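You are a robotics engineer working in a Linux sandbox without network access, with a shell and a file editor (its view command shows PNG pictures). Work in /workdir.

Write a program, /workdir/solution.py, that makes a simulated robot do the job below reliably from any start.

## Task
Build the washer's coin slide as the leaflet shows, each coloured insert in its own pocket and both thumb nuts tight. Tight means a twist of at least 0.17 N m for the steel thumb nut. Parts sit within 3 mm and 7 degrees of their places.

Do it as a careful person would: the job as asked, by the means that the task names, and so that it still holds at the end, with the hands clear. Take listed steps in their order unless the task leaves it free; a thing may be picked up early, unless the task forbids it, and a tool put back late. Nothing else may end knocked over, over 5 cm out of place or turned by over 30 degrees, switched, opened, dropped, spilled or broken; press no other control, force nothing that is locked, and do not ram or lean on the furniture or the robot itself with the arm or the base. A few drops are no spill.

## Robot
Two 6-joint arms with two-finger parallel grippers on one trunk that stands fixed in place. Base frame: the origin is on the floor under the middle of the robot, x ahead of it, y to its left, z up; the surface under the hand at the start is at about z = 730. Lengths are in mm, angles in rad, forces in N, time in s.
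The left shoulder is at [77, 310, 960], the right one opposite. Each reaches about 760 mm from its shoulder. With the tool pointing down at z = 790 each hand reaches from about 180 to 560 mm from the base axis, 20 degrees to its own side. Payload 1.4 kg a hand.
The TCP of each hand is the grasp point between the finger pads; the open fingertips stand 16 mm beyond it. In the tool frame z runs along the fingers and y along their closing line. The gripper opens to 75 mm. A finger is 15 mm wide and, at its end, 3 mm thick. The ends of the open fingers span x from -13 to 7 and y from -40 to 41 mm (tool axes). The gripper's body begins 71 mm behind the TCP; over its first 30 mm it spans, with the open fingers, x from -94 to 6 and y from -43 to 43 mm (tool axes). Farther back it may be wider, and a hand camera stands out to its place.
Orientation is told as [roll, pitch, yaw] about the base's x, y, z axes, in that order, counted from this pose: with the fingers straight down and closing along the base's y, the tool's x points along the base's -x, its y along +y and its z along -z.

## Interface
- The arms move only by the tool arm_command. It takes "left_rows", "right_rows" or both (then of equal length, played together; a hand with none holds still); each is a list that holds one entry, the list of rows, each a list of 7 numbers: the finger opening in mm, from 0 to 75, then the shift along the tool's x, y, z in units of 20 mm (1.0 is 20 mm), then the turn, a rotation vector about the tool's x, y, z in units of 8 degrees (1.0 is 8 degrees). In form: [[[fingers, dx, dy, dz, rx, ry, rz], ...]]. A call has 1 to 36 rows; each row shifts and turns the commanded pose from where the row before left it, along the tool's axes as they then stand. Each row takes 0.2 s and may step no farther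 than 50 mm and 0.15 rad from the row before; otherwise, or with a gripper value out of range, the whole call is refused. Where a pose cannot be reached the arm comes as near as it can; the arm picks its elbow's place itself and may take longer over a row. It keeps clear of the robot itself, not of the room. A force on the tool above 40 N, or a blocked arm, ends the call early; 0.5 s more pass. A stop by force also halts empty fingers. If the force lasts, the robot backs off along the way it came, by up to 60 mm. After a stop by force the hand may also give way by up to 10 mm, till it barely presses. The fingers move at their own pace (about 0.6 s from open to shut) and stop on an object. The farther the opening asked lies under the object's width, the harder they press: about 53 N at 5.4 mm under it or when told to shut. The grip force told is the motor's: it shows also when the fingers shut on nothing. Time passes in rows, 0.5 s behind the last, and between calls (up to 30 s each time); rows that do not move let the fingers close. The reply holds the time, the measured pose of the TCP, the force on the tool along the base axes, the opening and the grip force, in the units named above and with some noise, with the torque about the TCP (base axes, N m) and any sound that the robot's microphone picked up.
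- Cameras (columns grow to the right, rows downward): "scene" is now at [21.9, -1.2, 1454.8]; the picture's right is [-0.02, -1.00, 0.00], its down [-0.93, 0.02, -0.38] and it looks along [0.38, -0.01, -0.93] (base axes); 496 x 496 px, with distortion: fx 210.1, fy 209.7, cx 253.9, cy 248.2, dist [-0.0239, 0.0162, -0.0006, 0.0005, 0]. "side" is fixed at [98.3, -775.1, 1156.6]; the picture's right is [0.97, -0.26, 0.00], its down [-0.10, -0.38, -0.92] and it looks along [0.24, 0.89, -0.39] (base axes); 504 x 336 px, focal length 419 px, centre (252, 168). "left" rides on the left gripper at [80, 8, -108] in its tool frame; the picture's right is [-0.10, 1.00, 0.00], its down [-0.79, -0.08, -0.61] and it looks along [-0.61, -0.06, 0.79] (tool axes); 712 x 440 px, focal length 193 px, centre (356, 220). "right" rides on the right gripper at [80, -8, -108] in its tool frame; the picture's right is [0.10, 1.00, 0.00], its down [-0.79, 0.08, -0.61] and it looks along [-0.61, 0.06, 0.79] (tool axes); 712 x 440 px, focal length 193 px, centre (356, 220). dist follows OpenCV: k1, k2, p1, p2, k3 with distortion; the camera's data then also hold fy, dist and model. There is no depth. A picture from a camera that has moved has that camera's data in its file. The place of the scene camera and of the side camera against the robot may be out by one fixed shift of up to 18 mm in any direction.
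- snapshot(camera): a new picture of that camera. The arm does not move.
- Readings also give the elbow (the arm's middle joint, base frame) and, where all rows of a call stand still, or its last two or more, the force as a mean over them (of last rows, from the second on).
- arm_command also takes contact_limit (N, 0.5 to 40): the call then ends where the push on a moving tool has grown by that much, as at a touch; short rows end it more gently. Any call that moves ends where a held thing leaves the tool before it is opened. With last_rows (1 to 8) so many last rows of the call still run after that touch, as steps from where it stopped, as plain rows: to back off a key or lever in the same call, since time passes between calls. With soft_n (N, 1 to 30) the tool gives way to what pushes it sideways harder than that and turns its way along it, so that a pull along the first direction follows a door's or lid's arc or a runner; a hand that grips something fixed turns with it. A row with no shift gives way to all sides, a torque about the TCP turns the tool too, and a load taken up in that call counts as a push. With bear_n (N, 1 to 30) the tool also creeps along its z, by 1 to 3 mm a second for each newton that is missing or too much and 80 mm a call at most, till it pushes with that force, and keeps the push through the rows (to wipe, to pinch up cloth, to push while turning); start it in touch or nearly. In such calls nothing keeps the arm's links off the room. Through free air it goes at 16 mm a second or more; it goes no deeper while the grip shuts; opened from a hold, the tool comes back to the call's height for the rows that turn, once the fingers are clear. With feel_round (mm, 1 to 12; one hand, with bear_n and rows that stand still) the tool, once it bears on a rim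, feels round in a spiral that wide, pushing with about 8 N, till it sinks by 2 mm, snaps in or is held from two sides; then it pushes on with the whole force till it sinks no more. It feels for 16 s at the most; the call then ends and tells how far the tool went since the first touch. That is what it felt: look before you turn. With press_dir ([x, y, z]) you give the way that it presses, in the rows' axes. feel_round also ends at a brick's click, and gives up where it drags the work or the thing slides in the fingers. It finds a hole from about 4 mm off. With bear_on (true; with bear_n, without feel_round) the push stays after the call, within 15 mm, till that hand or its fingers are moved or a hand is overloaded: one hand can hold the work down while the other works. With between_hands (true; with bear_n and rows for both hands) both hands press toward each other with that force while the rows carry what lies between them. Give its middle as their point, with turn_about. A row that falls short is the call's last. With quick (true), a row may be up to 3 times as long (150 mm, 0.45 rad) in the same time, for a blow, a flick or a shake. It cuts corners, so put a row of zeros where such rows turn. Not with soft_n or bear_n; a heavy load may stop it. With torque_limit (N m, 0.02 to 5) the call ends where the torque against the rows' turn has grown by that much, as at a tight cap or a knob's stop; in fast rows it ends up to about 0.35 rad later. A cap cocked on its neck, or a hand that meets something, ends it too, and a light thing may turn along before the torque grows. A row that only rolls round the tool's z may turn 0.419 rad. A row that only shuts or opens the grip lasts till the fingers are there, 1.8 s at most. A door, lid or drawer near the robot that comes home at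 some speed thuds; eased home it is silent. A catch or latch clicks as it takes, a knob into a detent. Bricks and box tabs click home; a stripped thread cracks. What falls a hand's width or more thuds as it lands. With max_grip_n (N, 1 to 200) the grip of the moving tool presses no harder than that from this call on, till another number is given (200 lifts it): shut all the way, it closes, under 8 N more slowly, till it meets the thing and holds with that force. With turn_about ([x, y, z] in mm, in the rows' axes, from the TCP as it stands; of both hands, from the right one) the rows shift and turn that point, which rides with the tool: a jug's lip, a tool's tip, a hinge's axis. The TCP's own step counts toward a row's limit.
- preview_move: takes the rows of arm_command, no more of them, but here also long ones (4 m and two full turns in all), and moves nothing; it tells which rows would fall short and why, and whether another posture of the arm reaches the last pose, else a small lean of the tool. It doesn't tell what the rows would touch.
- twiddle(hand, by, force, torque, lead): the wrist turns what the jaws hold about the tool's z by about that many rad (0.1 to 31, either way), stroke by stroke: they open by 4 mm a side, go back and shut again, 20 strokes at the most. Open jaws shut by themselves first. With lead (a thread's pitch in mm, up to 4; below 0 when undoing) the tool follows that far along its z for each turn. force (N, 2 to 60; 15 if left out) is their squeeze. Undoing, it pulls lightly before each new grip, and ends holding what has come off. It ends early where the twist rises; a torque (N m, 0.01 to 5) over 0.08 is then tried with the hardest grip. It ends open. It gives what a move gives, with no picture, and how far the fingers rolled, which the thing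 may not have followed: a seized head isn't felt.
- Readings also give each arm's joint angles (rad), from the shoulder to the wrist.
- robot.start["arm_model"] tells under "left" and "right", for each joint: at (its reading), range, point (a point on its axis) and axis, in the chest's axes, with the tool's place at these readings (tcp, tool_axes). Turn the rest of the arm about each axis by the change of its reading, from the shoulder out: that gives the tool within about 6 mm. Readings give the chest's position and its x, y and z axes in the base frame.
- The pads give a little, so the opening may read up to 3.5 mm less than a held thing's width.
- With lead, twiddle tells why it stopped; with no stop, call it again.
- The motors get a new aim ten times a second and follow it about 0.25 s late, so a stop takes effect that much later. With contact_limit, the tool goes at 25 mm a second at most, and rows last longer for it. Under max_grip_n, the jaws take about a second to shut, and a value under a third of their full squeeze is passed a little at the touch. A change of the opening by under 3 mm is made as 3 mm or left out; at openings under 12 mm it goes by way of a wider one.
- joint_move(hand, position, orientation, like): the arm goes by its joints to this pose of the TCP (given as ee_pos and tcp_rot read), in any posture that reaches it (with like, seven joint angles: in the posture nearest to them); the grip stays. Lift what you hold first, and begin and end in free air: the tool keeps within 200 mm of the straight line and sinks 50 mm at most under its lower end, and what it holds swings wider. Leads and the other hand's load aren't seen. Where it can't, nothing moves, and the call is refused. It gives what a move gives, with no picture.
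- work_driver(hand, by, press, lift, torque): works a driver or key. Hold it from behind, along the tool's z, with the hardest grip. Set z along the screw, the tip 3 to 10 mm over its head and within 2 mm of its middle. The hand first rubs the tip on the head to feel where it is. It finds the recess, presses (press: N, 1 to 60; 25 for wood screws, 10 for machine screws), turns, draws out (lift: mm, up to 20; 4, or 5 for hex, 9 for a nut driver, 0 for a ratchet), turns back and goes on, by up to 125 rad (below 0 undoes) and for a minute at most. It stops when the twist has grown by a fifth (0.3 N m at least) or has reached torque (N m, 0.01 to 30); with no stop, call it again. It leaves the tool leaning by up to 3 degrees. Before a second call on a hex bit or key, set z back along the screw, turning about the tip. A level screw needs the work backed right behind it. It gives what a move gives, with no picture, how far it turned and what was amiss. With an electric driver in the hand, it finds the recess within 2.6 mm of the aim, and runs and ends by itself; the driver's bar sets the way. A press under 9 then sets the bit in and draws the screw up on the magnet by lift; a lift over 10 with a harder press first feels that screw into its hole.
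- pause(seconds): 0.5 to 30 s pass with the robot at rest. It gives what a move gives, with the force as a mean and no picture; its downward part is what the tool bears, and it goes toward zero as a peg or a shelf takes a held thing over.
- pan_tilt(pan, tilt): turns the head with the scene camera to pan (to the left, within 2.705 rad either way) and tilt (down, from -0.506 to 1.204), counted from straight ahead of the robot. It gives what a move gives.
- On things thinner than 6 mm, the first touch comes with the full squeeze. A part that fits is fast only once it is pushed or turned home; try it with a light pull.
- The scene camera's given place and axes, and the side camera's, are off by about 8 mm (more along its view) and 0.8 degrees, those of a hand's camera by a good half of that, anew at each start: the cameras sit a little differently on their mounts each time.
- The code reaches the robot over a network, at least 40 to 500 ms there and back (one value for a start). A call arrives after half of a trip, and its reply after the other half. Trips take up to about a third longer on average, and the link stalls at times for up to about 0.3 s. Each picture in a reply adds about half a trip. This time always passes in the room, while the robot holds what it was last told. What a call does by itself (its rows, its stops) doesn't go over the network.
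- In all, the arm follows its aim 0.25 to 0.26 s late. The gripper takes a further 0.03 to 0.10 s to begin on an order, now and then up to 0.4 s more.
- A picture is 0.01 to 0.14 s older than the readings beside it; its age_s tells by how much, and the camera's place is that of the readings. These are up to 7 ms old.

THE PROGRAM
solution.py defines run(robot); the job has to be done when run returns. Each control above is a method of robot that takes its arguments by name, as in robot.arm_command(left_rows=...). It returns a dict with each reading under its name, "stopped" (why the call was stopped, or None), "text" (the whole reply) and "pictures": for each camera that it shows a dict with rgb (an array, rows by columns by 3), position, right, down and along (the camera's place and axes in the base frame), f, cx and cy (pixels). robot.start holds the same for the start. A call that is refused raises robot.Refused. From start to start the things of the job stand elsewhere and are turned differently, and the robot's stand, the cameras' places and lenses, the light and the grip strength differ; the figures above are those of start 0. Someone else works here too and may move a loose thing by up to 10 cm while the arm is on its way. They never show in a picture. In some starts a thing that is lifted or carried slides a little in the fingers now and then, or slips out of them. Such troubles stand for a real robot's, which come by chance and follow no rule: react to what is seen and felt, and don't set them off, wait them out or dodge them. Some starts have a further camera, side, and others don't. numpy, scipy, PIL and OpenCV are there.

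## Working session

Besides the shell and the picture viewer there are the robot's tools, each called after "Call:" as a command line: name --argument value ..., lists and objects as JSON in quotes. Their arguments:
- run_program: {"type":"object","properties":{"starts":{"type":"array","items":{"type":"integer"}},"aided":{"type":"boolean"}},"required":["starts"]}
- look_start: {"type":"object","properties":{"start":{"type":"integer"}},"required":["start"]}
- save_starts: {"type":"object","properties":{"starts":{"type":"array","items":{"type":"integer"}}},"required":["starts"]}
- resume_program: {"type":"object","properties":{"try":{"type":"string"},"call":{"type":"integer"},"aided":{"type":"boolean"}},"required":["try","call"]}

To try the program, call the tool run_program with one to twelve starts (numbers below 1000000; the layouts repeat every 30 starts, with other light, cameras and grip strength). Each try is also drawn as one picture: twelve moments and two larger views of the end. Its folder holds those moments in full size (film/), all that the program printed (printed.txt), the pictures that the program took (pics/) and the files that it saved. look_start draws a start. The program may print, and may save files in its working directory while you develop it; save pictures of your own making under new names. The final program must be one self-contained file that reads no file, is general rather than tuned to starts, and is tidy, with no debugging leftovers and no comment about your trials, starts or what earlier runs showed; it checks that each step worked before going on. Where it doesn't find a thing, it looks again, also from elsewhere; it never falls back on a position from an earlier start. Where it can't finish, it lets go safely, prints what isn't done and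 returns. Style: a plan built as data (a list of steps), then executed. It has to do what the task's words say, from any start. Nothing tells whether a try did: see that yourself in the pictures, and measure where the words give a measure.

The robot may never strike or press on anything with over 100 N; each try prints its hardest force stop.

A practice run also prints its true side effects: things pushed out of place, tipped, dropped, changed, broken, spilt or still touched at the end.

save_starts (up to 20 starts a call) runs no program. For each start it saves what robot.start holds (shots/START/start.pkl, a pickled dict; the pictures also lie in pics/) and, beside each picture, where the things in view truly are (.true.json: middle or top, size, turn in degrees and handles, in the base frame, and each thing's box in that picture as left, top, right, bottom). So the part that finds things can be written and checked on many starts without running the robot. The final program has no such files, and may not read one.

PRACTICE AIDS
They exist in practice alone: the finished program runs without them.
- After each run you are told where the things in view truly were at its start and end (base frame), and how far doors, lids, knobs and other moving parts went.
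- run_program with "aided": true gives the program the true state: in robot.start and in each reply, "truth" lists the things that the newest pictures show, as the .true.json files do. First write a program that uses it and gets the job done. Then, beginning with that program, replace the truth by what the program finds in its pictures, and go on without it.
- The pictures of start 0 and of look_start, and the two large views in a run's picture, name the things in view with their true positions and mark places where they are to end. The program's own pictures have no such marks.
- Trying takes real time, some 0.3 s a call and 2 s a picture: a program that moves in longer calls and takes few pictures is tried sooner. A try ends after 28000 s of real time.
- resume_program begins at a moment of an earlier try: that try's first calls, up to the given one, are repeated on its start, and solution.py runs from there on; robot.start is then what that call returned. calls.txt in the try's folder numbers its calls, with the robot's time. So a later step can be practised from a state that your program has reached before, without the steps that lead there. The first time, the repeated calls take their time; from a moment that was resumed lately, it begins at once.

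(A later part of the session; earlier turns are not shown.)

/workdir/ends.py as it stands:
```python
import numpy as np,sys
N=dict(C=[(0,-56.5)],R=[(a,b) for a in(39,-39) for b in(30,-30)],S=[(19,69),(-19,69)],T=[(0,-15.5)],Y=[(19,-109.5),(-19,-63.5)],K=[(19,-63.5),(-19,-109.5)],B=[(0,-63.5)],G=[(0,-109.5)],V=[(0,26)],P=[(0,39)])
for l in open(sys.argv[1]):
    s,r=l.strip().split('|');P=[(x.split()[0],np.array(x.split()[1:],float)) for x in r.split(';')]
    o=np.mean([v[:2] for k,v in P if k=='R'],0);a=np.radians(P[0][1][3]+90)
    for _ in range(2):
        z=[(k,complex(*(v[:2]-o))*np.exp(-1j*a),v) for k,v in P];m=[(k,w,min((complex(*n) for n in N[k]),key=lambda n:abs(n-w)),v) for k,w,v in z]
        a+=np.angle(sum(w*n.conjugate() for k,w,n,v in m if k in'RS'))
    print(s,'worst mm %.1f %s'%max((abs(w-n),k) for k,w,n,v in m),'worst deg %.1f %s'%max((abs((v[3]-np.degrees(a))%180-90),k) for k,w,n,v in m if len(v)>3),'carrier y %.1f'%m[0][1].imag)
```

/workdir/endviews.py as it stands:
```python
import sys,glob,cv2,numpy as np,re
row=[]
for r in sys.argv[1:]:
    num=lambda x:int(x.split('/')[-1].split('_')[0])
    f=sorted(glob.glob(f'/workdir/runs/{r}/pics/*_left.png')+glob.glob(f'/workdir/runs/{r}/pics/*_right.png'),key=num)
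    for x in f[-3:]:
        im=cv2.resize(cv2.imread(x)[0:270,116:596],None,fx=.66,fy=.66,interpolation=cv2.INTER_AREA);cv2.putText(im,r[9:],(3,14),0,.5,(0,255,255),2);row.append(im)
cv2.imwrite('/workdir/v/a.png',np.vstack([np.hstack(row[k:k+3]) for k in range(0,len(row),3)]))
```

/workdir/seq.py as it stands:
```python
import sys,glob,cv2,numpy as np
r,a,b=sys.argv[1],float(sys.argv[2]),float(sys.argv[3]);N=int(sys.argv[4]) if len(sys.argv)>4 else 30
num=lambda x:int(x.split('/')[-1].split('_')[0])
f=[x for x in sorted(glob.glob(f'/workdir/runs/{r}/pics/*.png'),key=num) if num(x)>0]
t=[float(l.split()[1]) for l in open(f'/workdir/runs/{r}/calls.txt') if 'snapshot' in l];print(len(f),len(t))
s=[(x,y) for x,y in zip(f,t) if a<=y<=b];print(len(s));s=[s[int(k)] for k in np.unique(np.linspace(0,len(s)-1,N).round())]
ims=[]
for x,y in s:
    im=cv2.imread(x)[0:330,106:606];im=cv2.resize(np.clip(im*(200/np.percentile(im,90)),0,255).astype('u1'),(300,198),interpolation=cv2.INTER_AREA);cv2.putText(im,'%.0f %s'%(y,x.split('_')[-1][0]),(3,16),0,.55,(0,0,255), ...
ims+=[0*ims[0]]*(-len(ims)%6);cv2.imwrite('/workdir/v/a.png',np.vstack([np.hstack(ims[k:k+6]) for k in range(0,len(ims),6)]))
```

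Call:
run_program --starts '[108,109,110,111]'

```text
start 108: the program ran to its end; ended at 1950 s after 928 calls; force stops 0; side effects: none; picture: runs/040_start108/film.png
truly, at the start (base frame, mm): coin carrier middle [247.0, -39.0, 765.0], turned -86.0 degrees; guide roller middle [455.0, 180.0, 749.0], turned -60.0 degrees; guide roller middle [372.0, 314.0, 739.0], turned 169.0 degrees; guide roller middle [390.0, 161.0, 749.0], turned 48.0 degrees; guide roller middle [343.0, 275.0, 749.0], turned -61.0 degrees; return spring middle [441.0, 227.0, 748.0], turned -160.0 degrees; return spring middle [322.0, 204.0, 748.0], turned 41.0 degrees; ratchet bar middle [449.0, -383.0, 740.0], turned -30.0 degrees; yellow coin insert middle [524.0, -3.0, 734.0], turned 94.0 degrees; black blank insert middle [268.0, -220.0, 753.0], turned 84.0 degrees; blue coin insert middle [510.0, -39.0, 753.0], turned 17.0 degrees; green coin insert middle [187.0, -156.0, 753.0], turned 39.0 degrees; black blank insert middle [229.0, -219.0, 753.0], turned 162.0 degrees; yellow coin insert middle [304.0, 2.0, 753.0], turned -169.0 degrees; chute cover middle [237.0, 182.0, 761.0], turned -86.0 degrees; price plate middle [297.0, -296.0, 761.0], turned -86.0 degrees
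truly, at the end (base frame, mm): coin carrier middle [404.0, -55.0, 777.0], turned -86.0 degrees; guide roller middle [363.0, -31.0, 769.0], turned 133.0 degrees; guide roller middle [436.0, 34.0, 769.0], turned 142.0 degrees; guide roller middle [359.0, 28.0, 769.0], turned 97.0 degrees; guide roller middle [440.0, -25.0, 769.0], turned 76.0 degrees; return spring middle [414.0, 70.0, 768.0], turned 94.0 degrees; return spring middle [376.0, 68.0, 768.0], turned -86.0 degrees; ratchet bar middle [401.0, -13.0, 773.0], turned 94.0 degrees; yellow coin insert middle [386.0, -63.0, 776.0], turned 94.0 degrees; black blank insert middle [389.0, -109.0, 776.0], turned -86.0 degrees; blue coin insert middle [404.0, -61.0, 776.0], turned 94.0 degrees; green coin insert middle [408.0, -107.0, 776.0], turned 94.0 degrees; black blank insert middle [422.0, -60.0, 776.0], turned 94.0 degrees; yellow coin insert middle [427.0, -106.0, 776.0], turned 94.0 degrees; chute cover middle [397.0, 27.0, 799.0], turned -86.0 degrees; price plate middle [397.0, 41.0, 817.0], turned -86.0 degrees
 196 s: the guide roller is in place
 247 s: the guide roller is in place
 293 s: the guide roller is in place
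 333 s: the guide roller is in place
 385 s: the coin carrier is in place
 542 s: the ratchet bar is in place
 606 s: the return spring is in place
 653 s: the return spring is in place
 696 s: the black insert is in place
 726 s: the yellow insert is in place
 812 s: the blue insert is in place
 857 s: the green insert is in place
1022 s: the yellow insert is in place
1034 s: the fingers missed the black insert; trying again
1164 s: the black insert is in place
1219 s: the chute cover is in place
1571 s: the nut holds against 0.37 N m
1577 s: the thumb nut is in place
1854 s: the nut holds against 0.40 N m
1861 s: the thumb nut is in place
1920 s: the price plate is in place
The coin slide is built and both nuts are tight.

start 109: the program ran to its end; ended at 2034 s after 1029 calls; force stops 0; side effects: none; picture: runs/040_start109/film.png
truly, at the start (base frame, mm): coin carrier middle [416.0, -61.0, 765.0], turned -89.0 degrees; guide roller middle [325.0, 63.0, 739.0], turned 161.0 degrees; guide roller middle [588.0, 158.0, 749.0], turned 1.0 degrees; guide roller middle [652.0, 117.0, 749.0], turned 33.0 degrees; guide roller middle [574.0, 220.0, 749.0], turned 57.0 degrees; return spring middle [635.0, 276.0, 748.0], turned -9.0 degrees; return spring middle [343.0, -82.0, 748.0], turned 36.0 degrees; ratchet bar middle [370.0, -235.0, 750.0], turned 39.0 degrees; yellow coin insert middle [426.0, -198.0, 753.0], turned 155.0 degrees; black blank insert middle [543.0, -205.0, 753.0], turned 2.0 degrees; blue coin insert middle [364.0, -379.0, 753.0], turned 100.0 degrees; green coin insert middle [458.0, -378.0, 753.0], turned -72.0 degrees; black blank insert middle [644.0, -192.0, 753.0], turned -34.0 degrees; yellow coin insert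 middle [631.0, -350.0, 753.0], turned 0.0 degrees; chute cover middle [371.0, 249.0, 756.0], turned 96.0 degrees; price plate middle [456.0, -320.0, 761.0], turned -89.0 degrees
truly, at the end (base frame, mm): coin carrier middle [572.0, -83.0, 777.0], turned -88.0 degrees; guide roller middle [609.0, 4.0, 769.0], turned 151.0 degrees; guide roller middle [610.0, -56.0, 769.0], turned 63.0 degrees; guide roller middle [533.0, -58.0, 769.0], turned 135.0 degrees; return spring middle [551.0, 42.0, 768.0], turned -89.0 degrees; return spring middle [589.0, 41.0, 768.0], turned -88.0 degrees; ratchet bar middle [571.0, -43.0, 773.0], turned 92.0 degrees; yellow coin insert middle [554.0, -91.0, 776.0], turned 92.0 degrees; black blank insert middle [592.0, -89.0, 776.0], turned -88.0 degrees; blue coin insert middle [573.0, -90.0, 776.0], turned 91.0 degrees; green coin insert middle [574.0, -137.0, 776.0], turned -89.0 degrees; black blank insert middle [555.0, -137.0, 776.0], turned -88.0 degrees; yellow coin insert middle [593.0, -136.0, 776.0], turned 92.0 degrees; chute cover middle [571.0, -1.0, 799.0], turned -87.0 degrees; price plate middle [570.0, 12.0, 817.0], turned -88.0 degrees; steel thumb nut middle [531.0, -28.0, 800.0], turned -86.0 degrees
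 209 s: the guide roller is in place
 257 s: the guide roller is in place
 299 s: the guide roller is in place
 332 s: the guide roller is in place
 344 s: the coin carrier is not there; trying again
 439 s: the coin carrier is in place
 474 s: the ratchet bar is in place
 522 s: the return spring is in place
 631 s: the return spring is in place
 680 s: the black insert is in place
 782 s: the yellow insert is in place
 824 s: the blue insert is in place
 862 s: the green insert is in place
 923 s: the yellow insert is in place
 955 s: the black insert is in place
1015 s: the chute cover is in place
1448 s: the nut holds against 0.32 N m
1454 s: the thumb nut is in place
1805 s: the nut holds against 0.39 N m
1812 s: the thumb nut is in place
2010 s: the price plate is in place
The coin slide is built and both nuts are tight.

start 110: the program ran to its end; ended at 2385 s after 1133 calls; force stops 0; side effects: none; picture: runs/040_start110/film.png
truly, at the start (base frame, mm): coin carrier middle [398.0, -28.0, 765.0], turned -80.0 degrees; guide roller middle [512.0, 284.0, 749.0], turned -166.0 degrees; guide roller middle [475.0, 235.0, 749.0], turned -90.0 degrees; guide roller middle [420.0, 172.0, 749.0], turned -14.0 degrees; guide roller middle [605.0, 198.0, 749.0], turned -132.0 degrees; return spring middle [332.0, 124.0, 748.0], turned 18.0 degrees; return spring middle [594.0, 275.0, 748.0], turned -40.0 degrees; ratchet bar middle [369.0, -252.0, 750.0], turned 97.0 degrees; yellow coin insert middle [470.0, -164.0, 753.0], turned 45.0 degrees; black blank insert middle [467.0, -92.0, 753.0], turned -67.0 degrees; blue coin insert middle [454.0, -225.0, 753.0], turned 61.0 degrees; green coin insert middle [316.0, -280.0, 743.0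], turned 98.0 degrees; black blank insert middle [521.0, -332.0, 753.0], turned 57.0 degrees; yellow coin insert middle [331.0, -345.0, 753.0], turned -147.0 degrees; chute cover middle [392.0, 304.0, 754.0], turned -90.0 degrees; price plate middle [435.0, -282.0, 761.0], turned -89.0 degrees
truly, at the end (base frame, mm): coin carrier middle [553.0, -47.0, 777.0], turned -89.0 degrees; guide roller middle [514.0, -21.0, 769.0], turned -74.0 degrees; guide roller middle [592.0, -20.0, 769.0], turned -14.0 degrees; guide roller middle [591.0, 40.0, 769.0], turned -3.0 degrees; guide roller middle [513.0, 39.0, 769.0], turned 166.0 degrees; return spring middle [532.0, 79.0, 768.0], turned -89.0 degrees; return spring middle [571.0, 78.0, 768.0], turned -89.0 degrees; ratchet bar middle [552.0, -5.0, 773.0], turned -89.0 degrees; yellow coin insert middle [534.0, -54.0, 776.0], turned 91.0 degrees; black blank insert middle [572.0, -54.0, 776.0], turned -89.0 degrees; blue coin insert middle [553.0, -53.0, 776.0], turned 91.0 degrees; green coin insert middle [554.0, -100.0, 776.0], turned 91.0 degrees; black blank insert middle [534.0, -101.0, 776.0], turned 91.0 degrees; yellow coin insert middle [573.0, -99.0, 776.0], turned -89.0 degrees; chute cover middle [552.0, 36.0, 799.0], turned -88.0 degrees; price plate middle [551.0, 49.0, 817.0], turned -89.0 degrees
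 198 s: the guide roller is in place
 330 s: the guide roller is in place
 408 s: the guide roller is in place
 451 s: the guide roller is in place
 514 s: the coin carrier is in place
 559 s: the ratchet bar is in place
 612 s: the return spring is in place
 658 s: the return spring is in place
 730 s: the black insert is in place
 784 s: the yellow insert is in place
 816 s: the blue insert is in place
 900 s: the green insert is in place
 966 s: the yellow insert is in place
1001 s: the black insert is in place
1092 s: the chute cover is in place
1490 s: the nut holds against 0.40 N m
1497 s: the thumb nut is in place
1518 s: the thumb nut slipped; trying again
2116 s: the nut holds against 0.45 N m
2124 s: the thumb nut is in place
2365 s: the price plate is in place
The coin slide is built and both nuts are tight.

start 111: the program ran to its end; ended at 2503 s after 1188 calls; force stops 0; side effects: none; picture: runs/040_start111/film.png
truly, at the start (base frame, mm): coin carrier middle [421.0, 71.0, 765.0], turned -96.0 degrees; guide roller middle [638.0, 407.0, 739.0], turned 177.0 degrees; guide roller middle [694.0, 222.0, 749.0], turned 175.0 degrees; guide roller middle [584.0, 414.0, 739.0], turned 173.0 degrees; guide roller middle [347.0, 183.0, 739.0], turned -67.0 degrees; return spring middle [368.0, 268.0, 748.0], turned -68.0 degrees; return spring middle [517.0, 239.0, 748.0], turned -167.0 degrees; ratchet bar middle [478.0, -291.0, 740.0], turned 144.0 degrees; yellow coin insert middle [634.0, -265.0, 753.0], turned -64.0 degrees; black blank insert middle [353.0, 29.0, 753.0], turned -141.0 degrees; blue coin insert middle [348.0, -81.0, 753.0], turned 78.0 degrees; green coin insert middle [467.0, -87.0, 753.0], turned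 -177.0 degrees; black blank insert middle [365.0, 74.0, 753.0], turned -38.0 degrees; yellow coin insert middle [383.0, -244.0, 753.0], turned 129.0 degrees; chute cover middle [447.0, 392.0, 755.0], turned 150.0 degrees; price plate middle [427.0, -191.0, 761.0], turned -96.0 degrees
truly, at the end (base frame, mm): coin carrier middle [572.0, 29.0, 777.0], turned -96.0 degrees; guide roller middle [542.0, 119.0, 769.0], turned -158.0 degrees; guide roller middle [614.0, 52.0, 769.0], turned -160.0 degrees; guide roller middle [536.0, 60.0, 769.0], turned -142.0 degrees; guide roller middle [620.0, 112.0, 769.0], turned -110.0 degrees; return spring middle [604.0, 152.0, 768.0], turned -96.0 degrees; return spring middle [566.0, 156.0, 768.0], turned -96.0 degrees; ratchet bar middle [576.0, 70.0, 773.0], turned 84.0 degrees; yellow coin insert middle [553.0, 25.0, 776.0], turned -96.0 degrees; black blank insert middle [591.0, 20.0, 776.0], turned -96.0 degrees; blue coin insert middle [572.0, 23.0, 776.0], turned 84.0 degrees; green coin insert middle [568.0, -23.0, 776.0], turned 84.0 degrees; black blank insert middle [549.0, -21.0, 776.0], turned -96.0 degrees; yellow coin insert middle [587.0, -25.0, 776.0], turned 84.0 degrees; chute cover middle [581.0, 111.0, 799.0], turned -96.0 degrees; price plate middle [583.0, 124.0, 817.0], turned -96.0 degrees
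 218 s: the guide roller is in place
 324 s: the guide roller is in place
 494 s: the guide roller is in place
 600 s: the guide roller is in place
 687 s: the coin carrier is in place
 729 s: the ratchet bar slipped; trying again
 872 s: the ratchet bar is in place
 927 s: the return spring is in place
 964 s: the return spring is in place
1014 s: the black insert is in place
1058 s: the yellow insert is in place
1135 s: the blue insert is in place
1186 s: the green insert is in place
1269 s: the yellow insert is in place
1300 s: the black insert is in place
1447 s: the chute cover is in place
2000 s: the nut holds against 0.37 N m
2006 s: the thumb nut is in place
2364 s: the nut holds against 0.34 N m
2371 s: the thumb nut is in place
2481 s: the price plate is in place
The coin slide is built and both nuts are tight.
```

```bash
cd /workdir; cat > ends40.txt <<'E'
108|C 404 -55 777 -86;R 363 -31 769;R 436 34 769;R 359 28 769;R 440 -25 769;S 414 70 768 94;S 376 68 768 -86;T 401 -13 773 94;Y 386 -63 776 94;K 389 -109 776 -86;B 404 -61 776 94;G 408 -107 776 94;K 422 -60 776 94;Y 427 -106 776 94;V 397 27 799 -86;P 397 41 817 -86
110|C 553 -47 777 -89;R 514 -21 769;R 592 -20 769;R 591 40 769;R 513 39 769;S 532 79 768 -89;S 571 78 768 -89;T 552 -5 773 -89;Y 534 -54 776 91;K 572 -54 776 -89;B 553 -53 776 91;G 554 -100 776 91;K 534 -101 776 91;Y 573 -99 776 -89;V 552 36 799 -88;P 551 49 817 -89
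111|C 572 29 777 -96;R 542 119 769;R 614 52 769;R 536 60 769;R 620 112 769;S 604 152 768 -96;S 566 156 768 -96;T 576 70 773 84;Y 553 25 776 -96;K 591 20 776 -96;B 572 23 776 84;G 568 -23 776 84;K 549 -21 776 -96;Y 587 -25 776 84;V 581 111 799 -96;P 583 124 817 -96
109|C 572 -83 777 -88;R 609 4 769;R 610 -56 769;R 533 -58 769;S 551 42 768 -89;S 589 41 768 -88;T 571 -43 773 92;Y 554 -91 776 92;K 592 -89 776 -88;B 573 -90 776 91;G 574 -137 776 -89;K 555 -137 776 -88;Y 593 -136 776 92;V 571 -1 799 -87;P 570 12 817 -88
E
# with three rollers in view, the middle is the middle of their diagonal
sed -i "s/o=np.mean(\[v\[:2\] for k,v in P if k=='R'\],0)/R=[v[:2] for k,v in P if k=='R'];o=np.mean(R if len(R)==4 else max(((p,q) for p in R for q in R),key=lambda t:np.linalg.norm(t[0]-t[1])),0)/" ends.py
python ends.py ends40.txt; python endviews.py 040_start108 040_start109 040_start110 040_start111; cp v/a.png v/b.png; python seq.py 039_start94 955 972 6; cp v/a.png v/c.png
```

```text
108 worst mm 1.7 S worst deg 0.0 Y carrier y -56.7
110 worst mm 1.2 T worst deg 1.3 V carrier y -56.5
111 worst mm 1.2 P worst deg 0.3 Y carrier y -57.1
109 worst mm 1.5 K worst deg 2.0 V carrier y -56.0
371 371
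5
```

View /workdir/v/b.png

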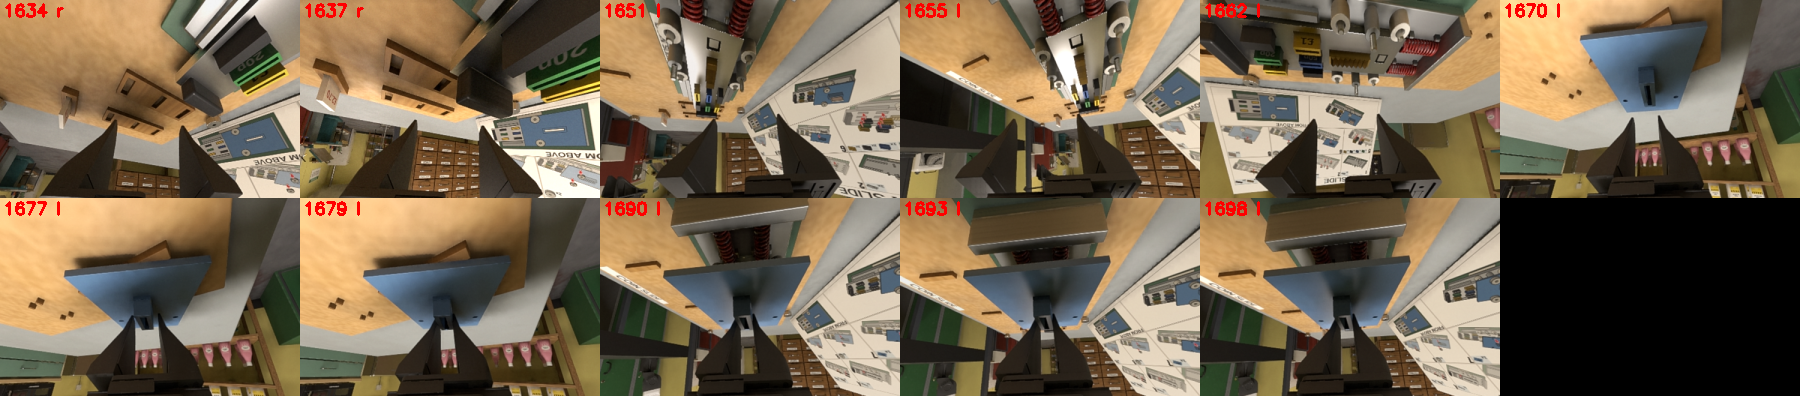

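View /workdir/v/c.png

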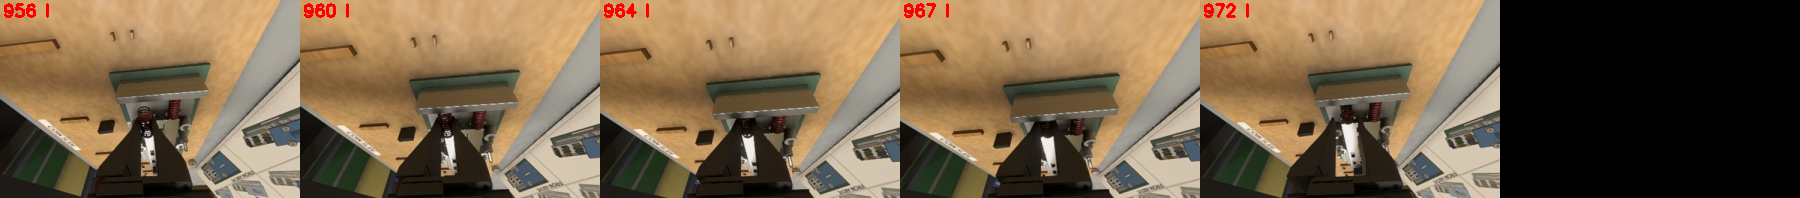

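```bash
cd /workdir; cmp solution.py runs/040_start111/solution.py && echo same; python seq.py 039_start94 1630 1700 12; cp v/a.png v/b.png; python seq.py 040_start109 615 1005 18; cp v/a.png v/c.png; grep -n "open(\|pickle\|imwrite\|truth\|TODO\|debug" solution.py; tail -45 solution.py
```

```text
same
371 371
11
345 345
99

    def goal(self, parts):
        for part in parts:
            if part.built_in and part.kind is self.on:
                return levelled(part.kind, part.T) @ self.place
        return self.place

    def goals(self, parts):
        """Poses at which the part may be let go of, each with its cost."""
        return [(pose(height * UP) @ spun_level(self.kind, self.goal(parts)), height / 8)
                for height in np.linspace(0, self.drop, 4 if self.drop else 1)]

    def seats(self, parts):
        """Poses at which the part counts as placed; a nut may be anywhere along its thread."""
        return [pose(-depth * UP) @ self.goal(parts) for depth in ((0, 3, 6) if self.torque else (0,))]

    def holds(self, part, parts):
        return any(is_at(part, seat) for seat in self.seats(parts))


POCKET_FLOOR = 3.0
POCKETS = [(7, 19, BLACK), (53, 19, YELLOW), (7, 0, BLUE), (53, 0, GREEN), (7, -19, YELLOW), (53, -19, BLACK)]
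INNER_STEPS = [*(Step(ROLLER, (x, y, FLOOR_Z), [25], 15) for x, y in PINS),
               Step(CARRIER, (0, -56.5, FLOOR_Z), [18, 9], 5.5, rz(-QUARTER)),
               Step(RATCHET, (-41, 0, POCKET_FLOOR), [10], 4, on=CARRIER),
               *(Step(SPRING, (x, 69 + 21.5, FLOOR_Z + 7.5), [26, 13], 3, ON_FACE) for x in (19.1, -19.1)),
               *(Step(kind, (x, y, POCKET_FLOOR), [10], 4, on=CARRIER) for x, y, kind in POCKETS)]
OUTER_STEPS = [Step(COVER, (0, 26, PILLAR_TOP), [17], 0, rz(-QUARTER)),
               *(Step(NUT, (x, y, STUD_TOP - 5.5), [5.5], 0, torque=0.17) for x, y in STUDS),
               Step(PLATE, (-13.1, 0, 10), [16, 10], 6, on=COVER)]
PLAN = INNER_STEPS + OUTER_STEPS


def run(robot):
    builder = Builder(robot, PLAN)
    try:
        builder.explore()
        builder.complete(INNER_STEPS)
        builder.complete(OUTER_STEPS)
    except (Unfinished, robot.Refused) as trouble:
        print("Stopped:", trouble)
    finally:
        builder.stand_clear()
    undone = [step.kind.name for step in builder.undone(PLAN)]
    print("Not done: " + ", ".join(undone) if undone else "The coin slide is built and both nuts are tight.")
```

View /workdir/v/b.png

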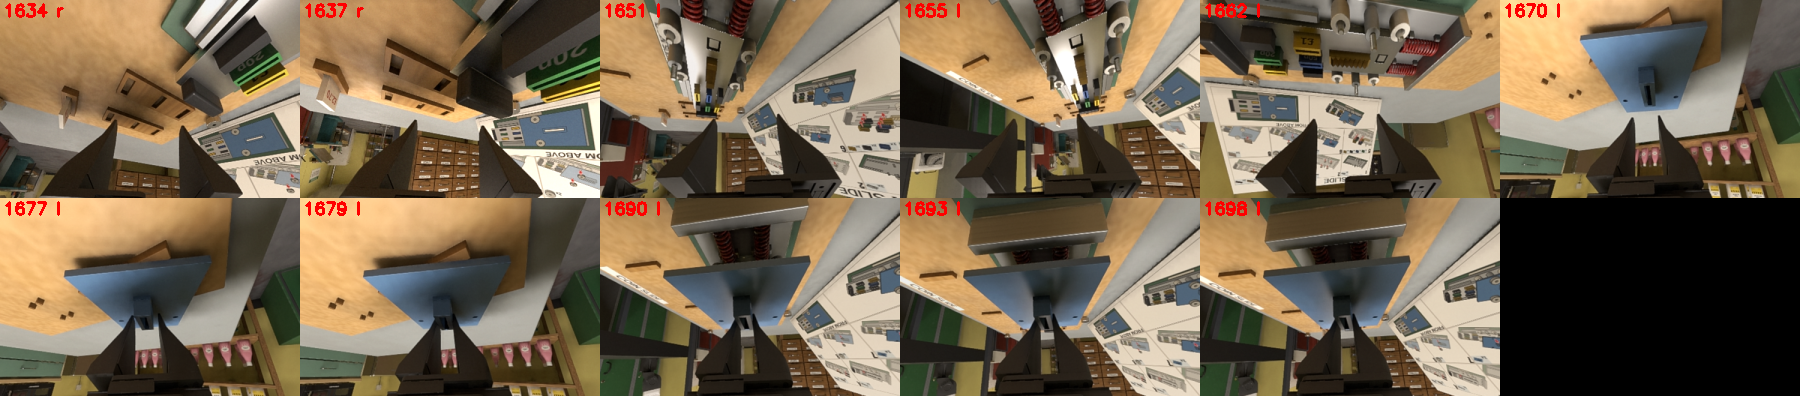

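View /workdir/v/c.png

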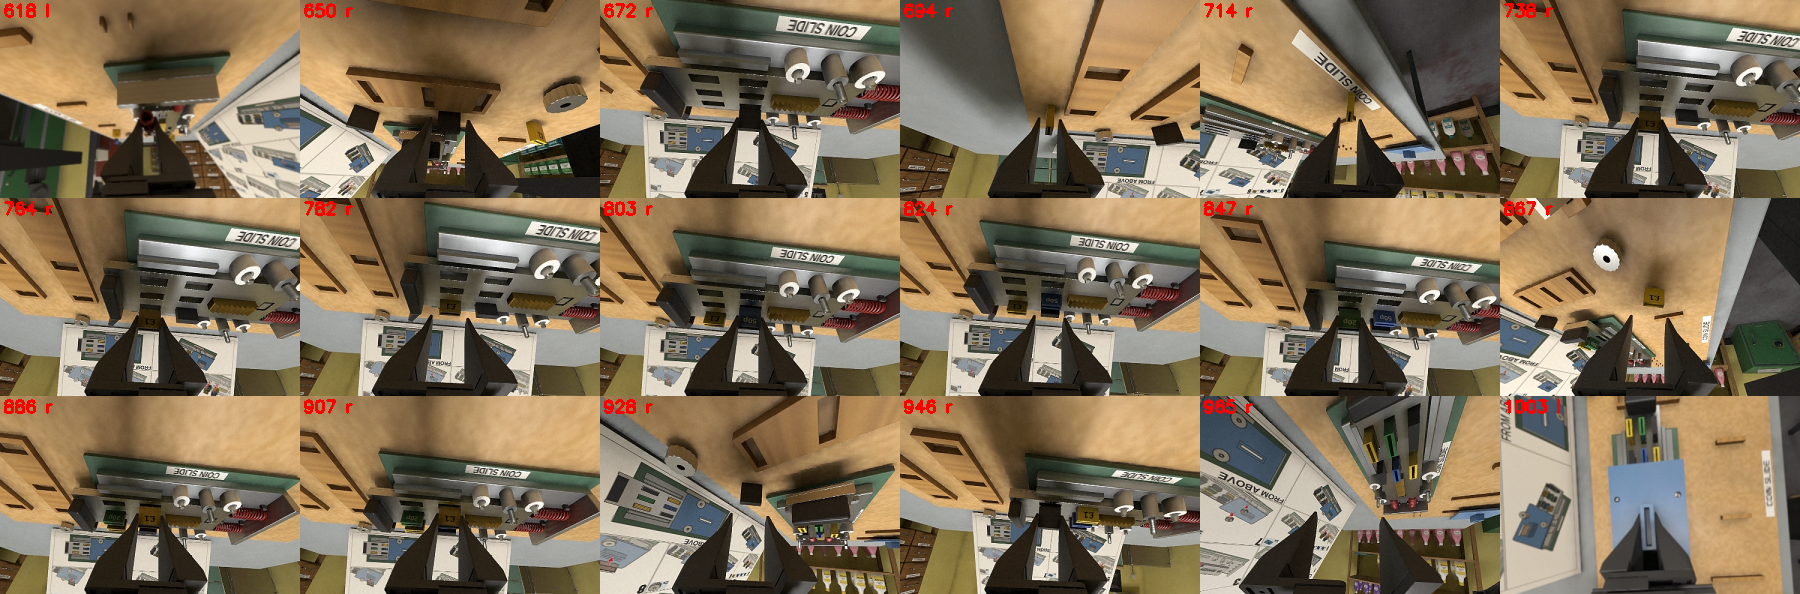

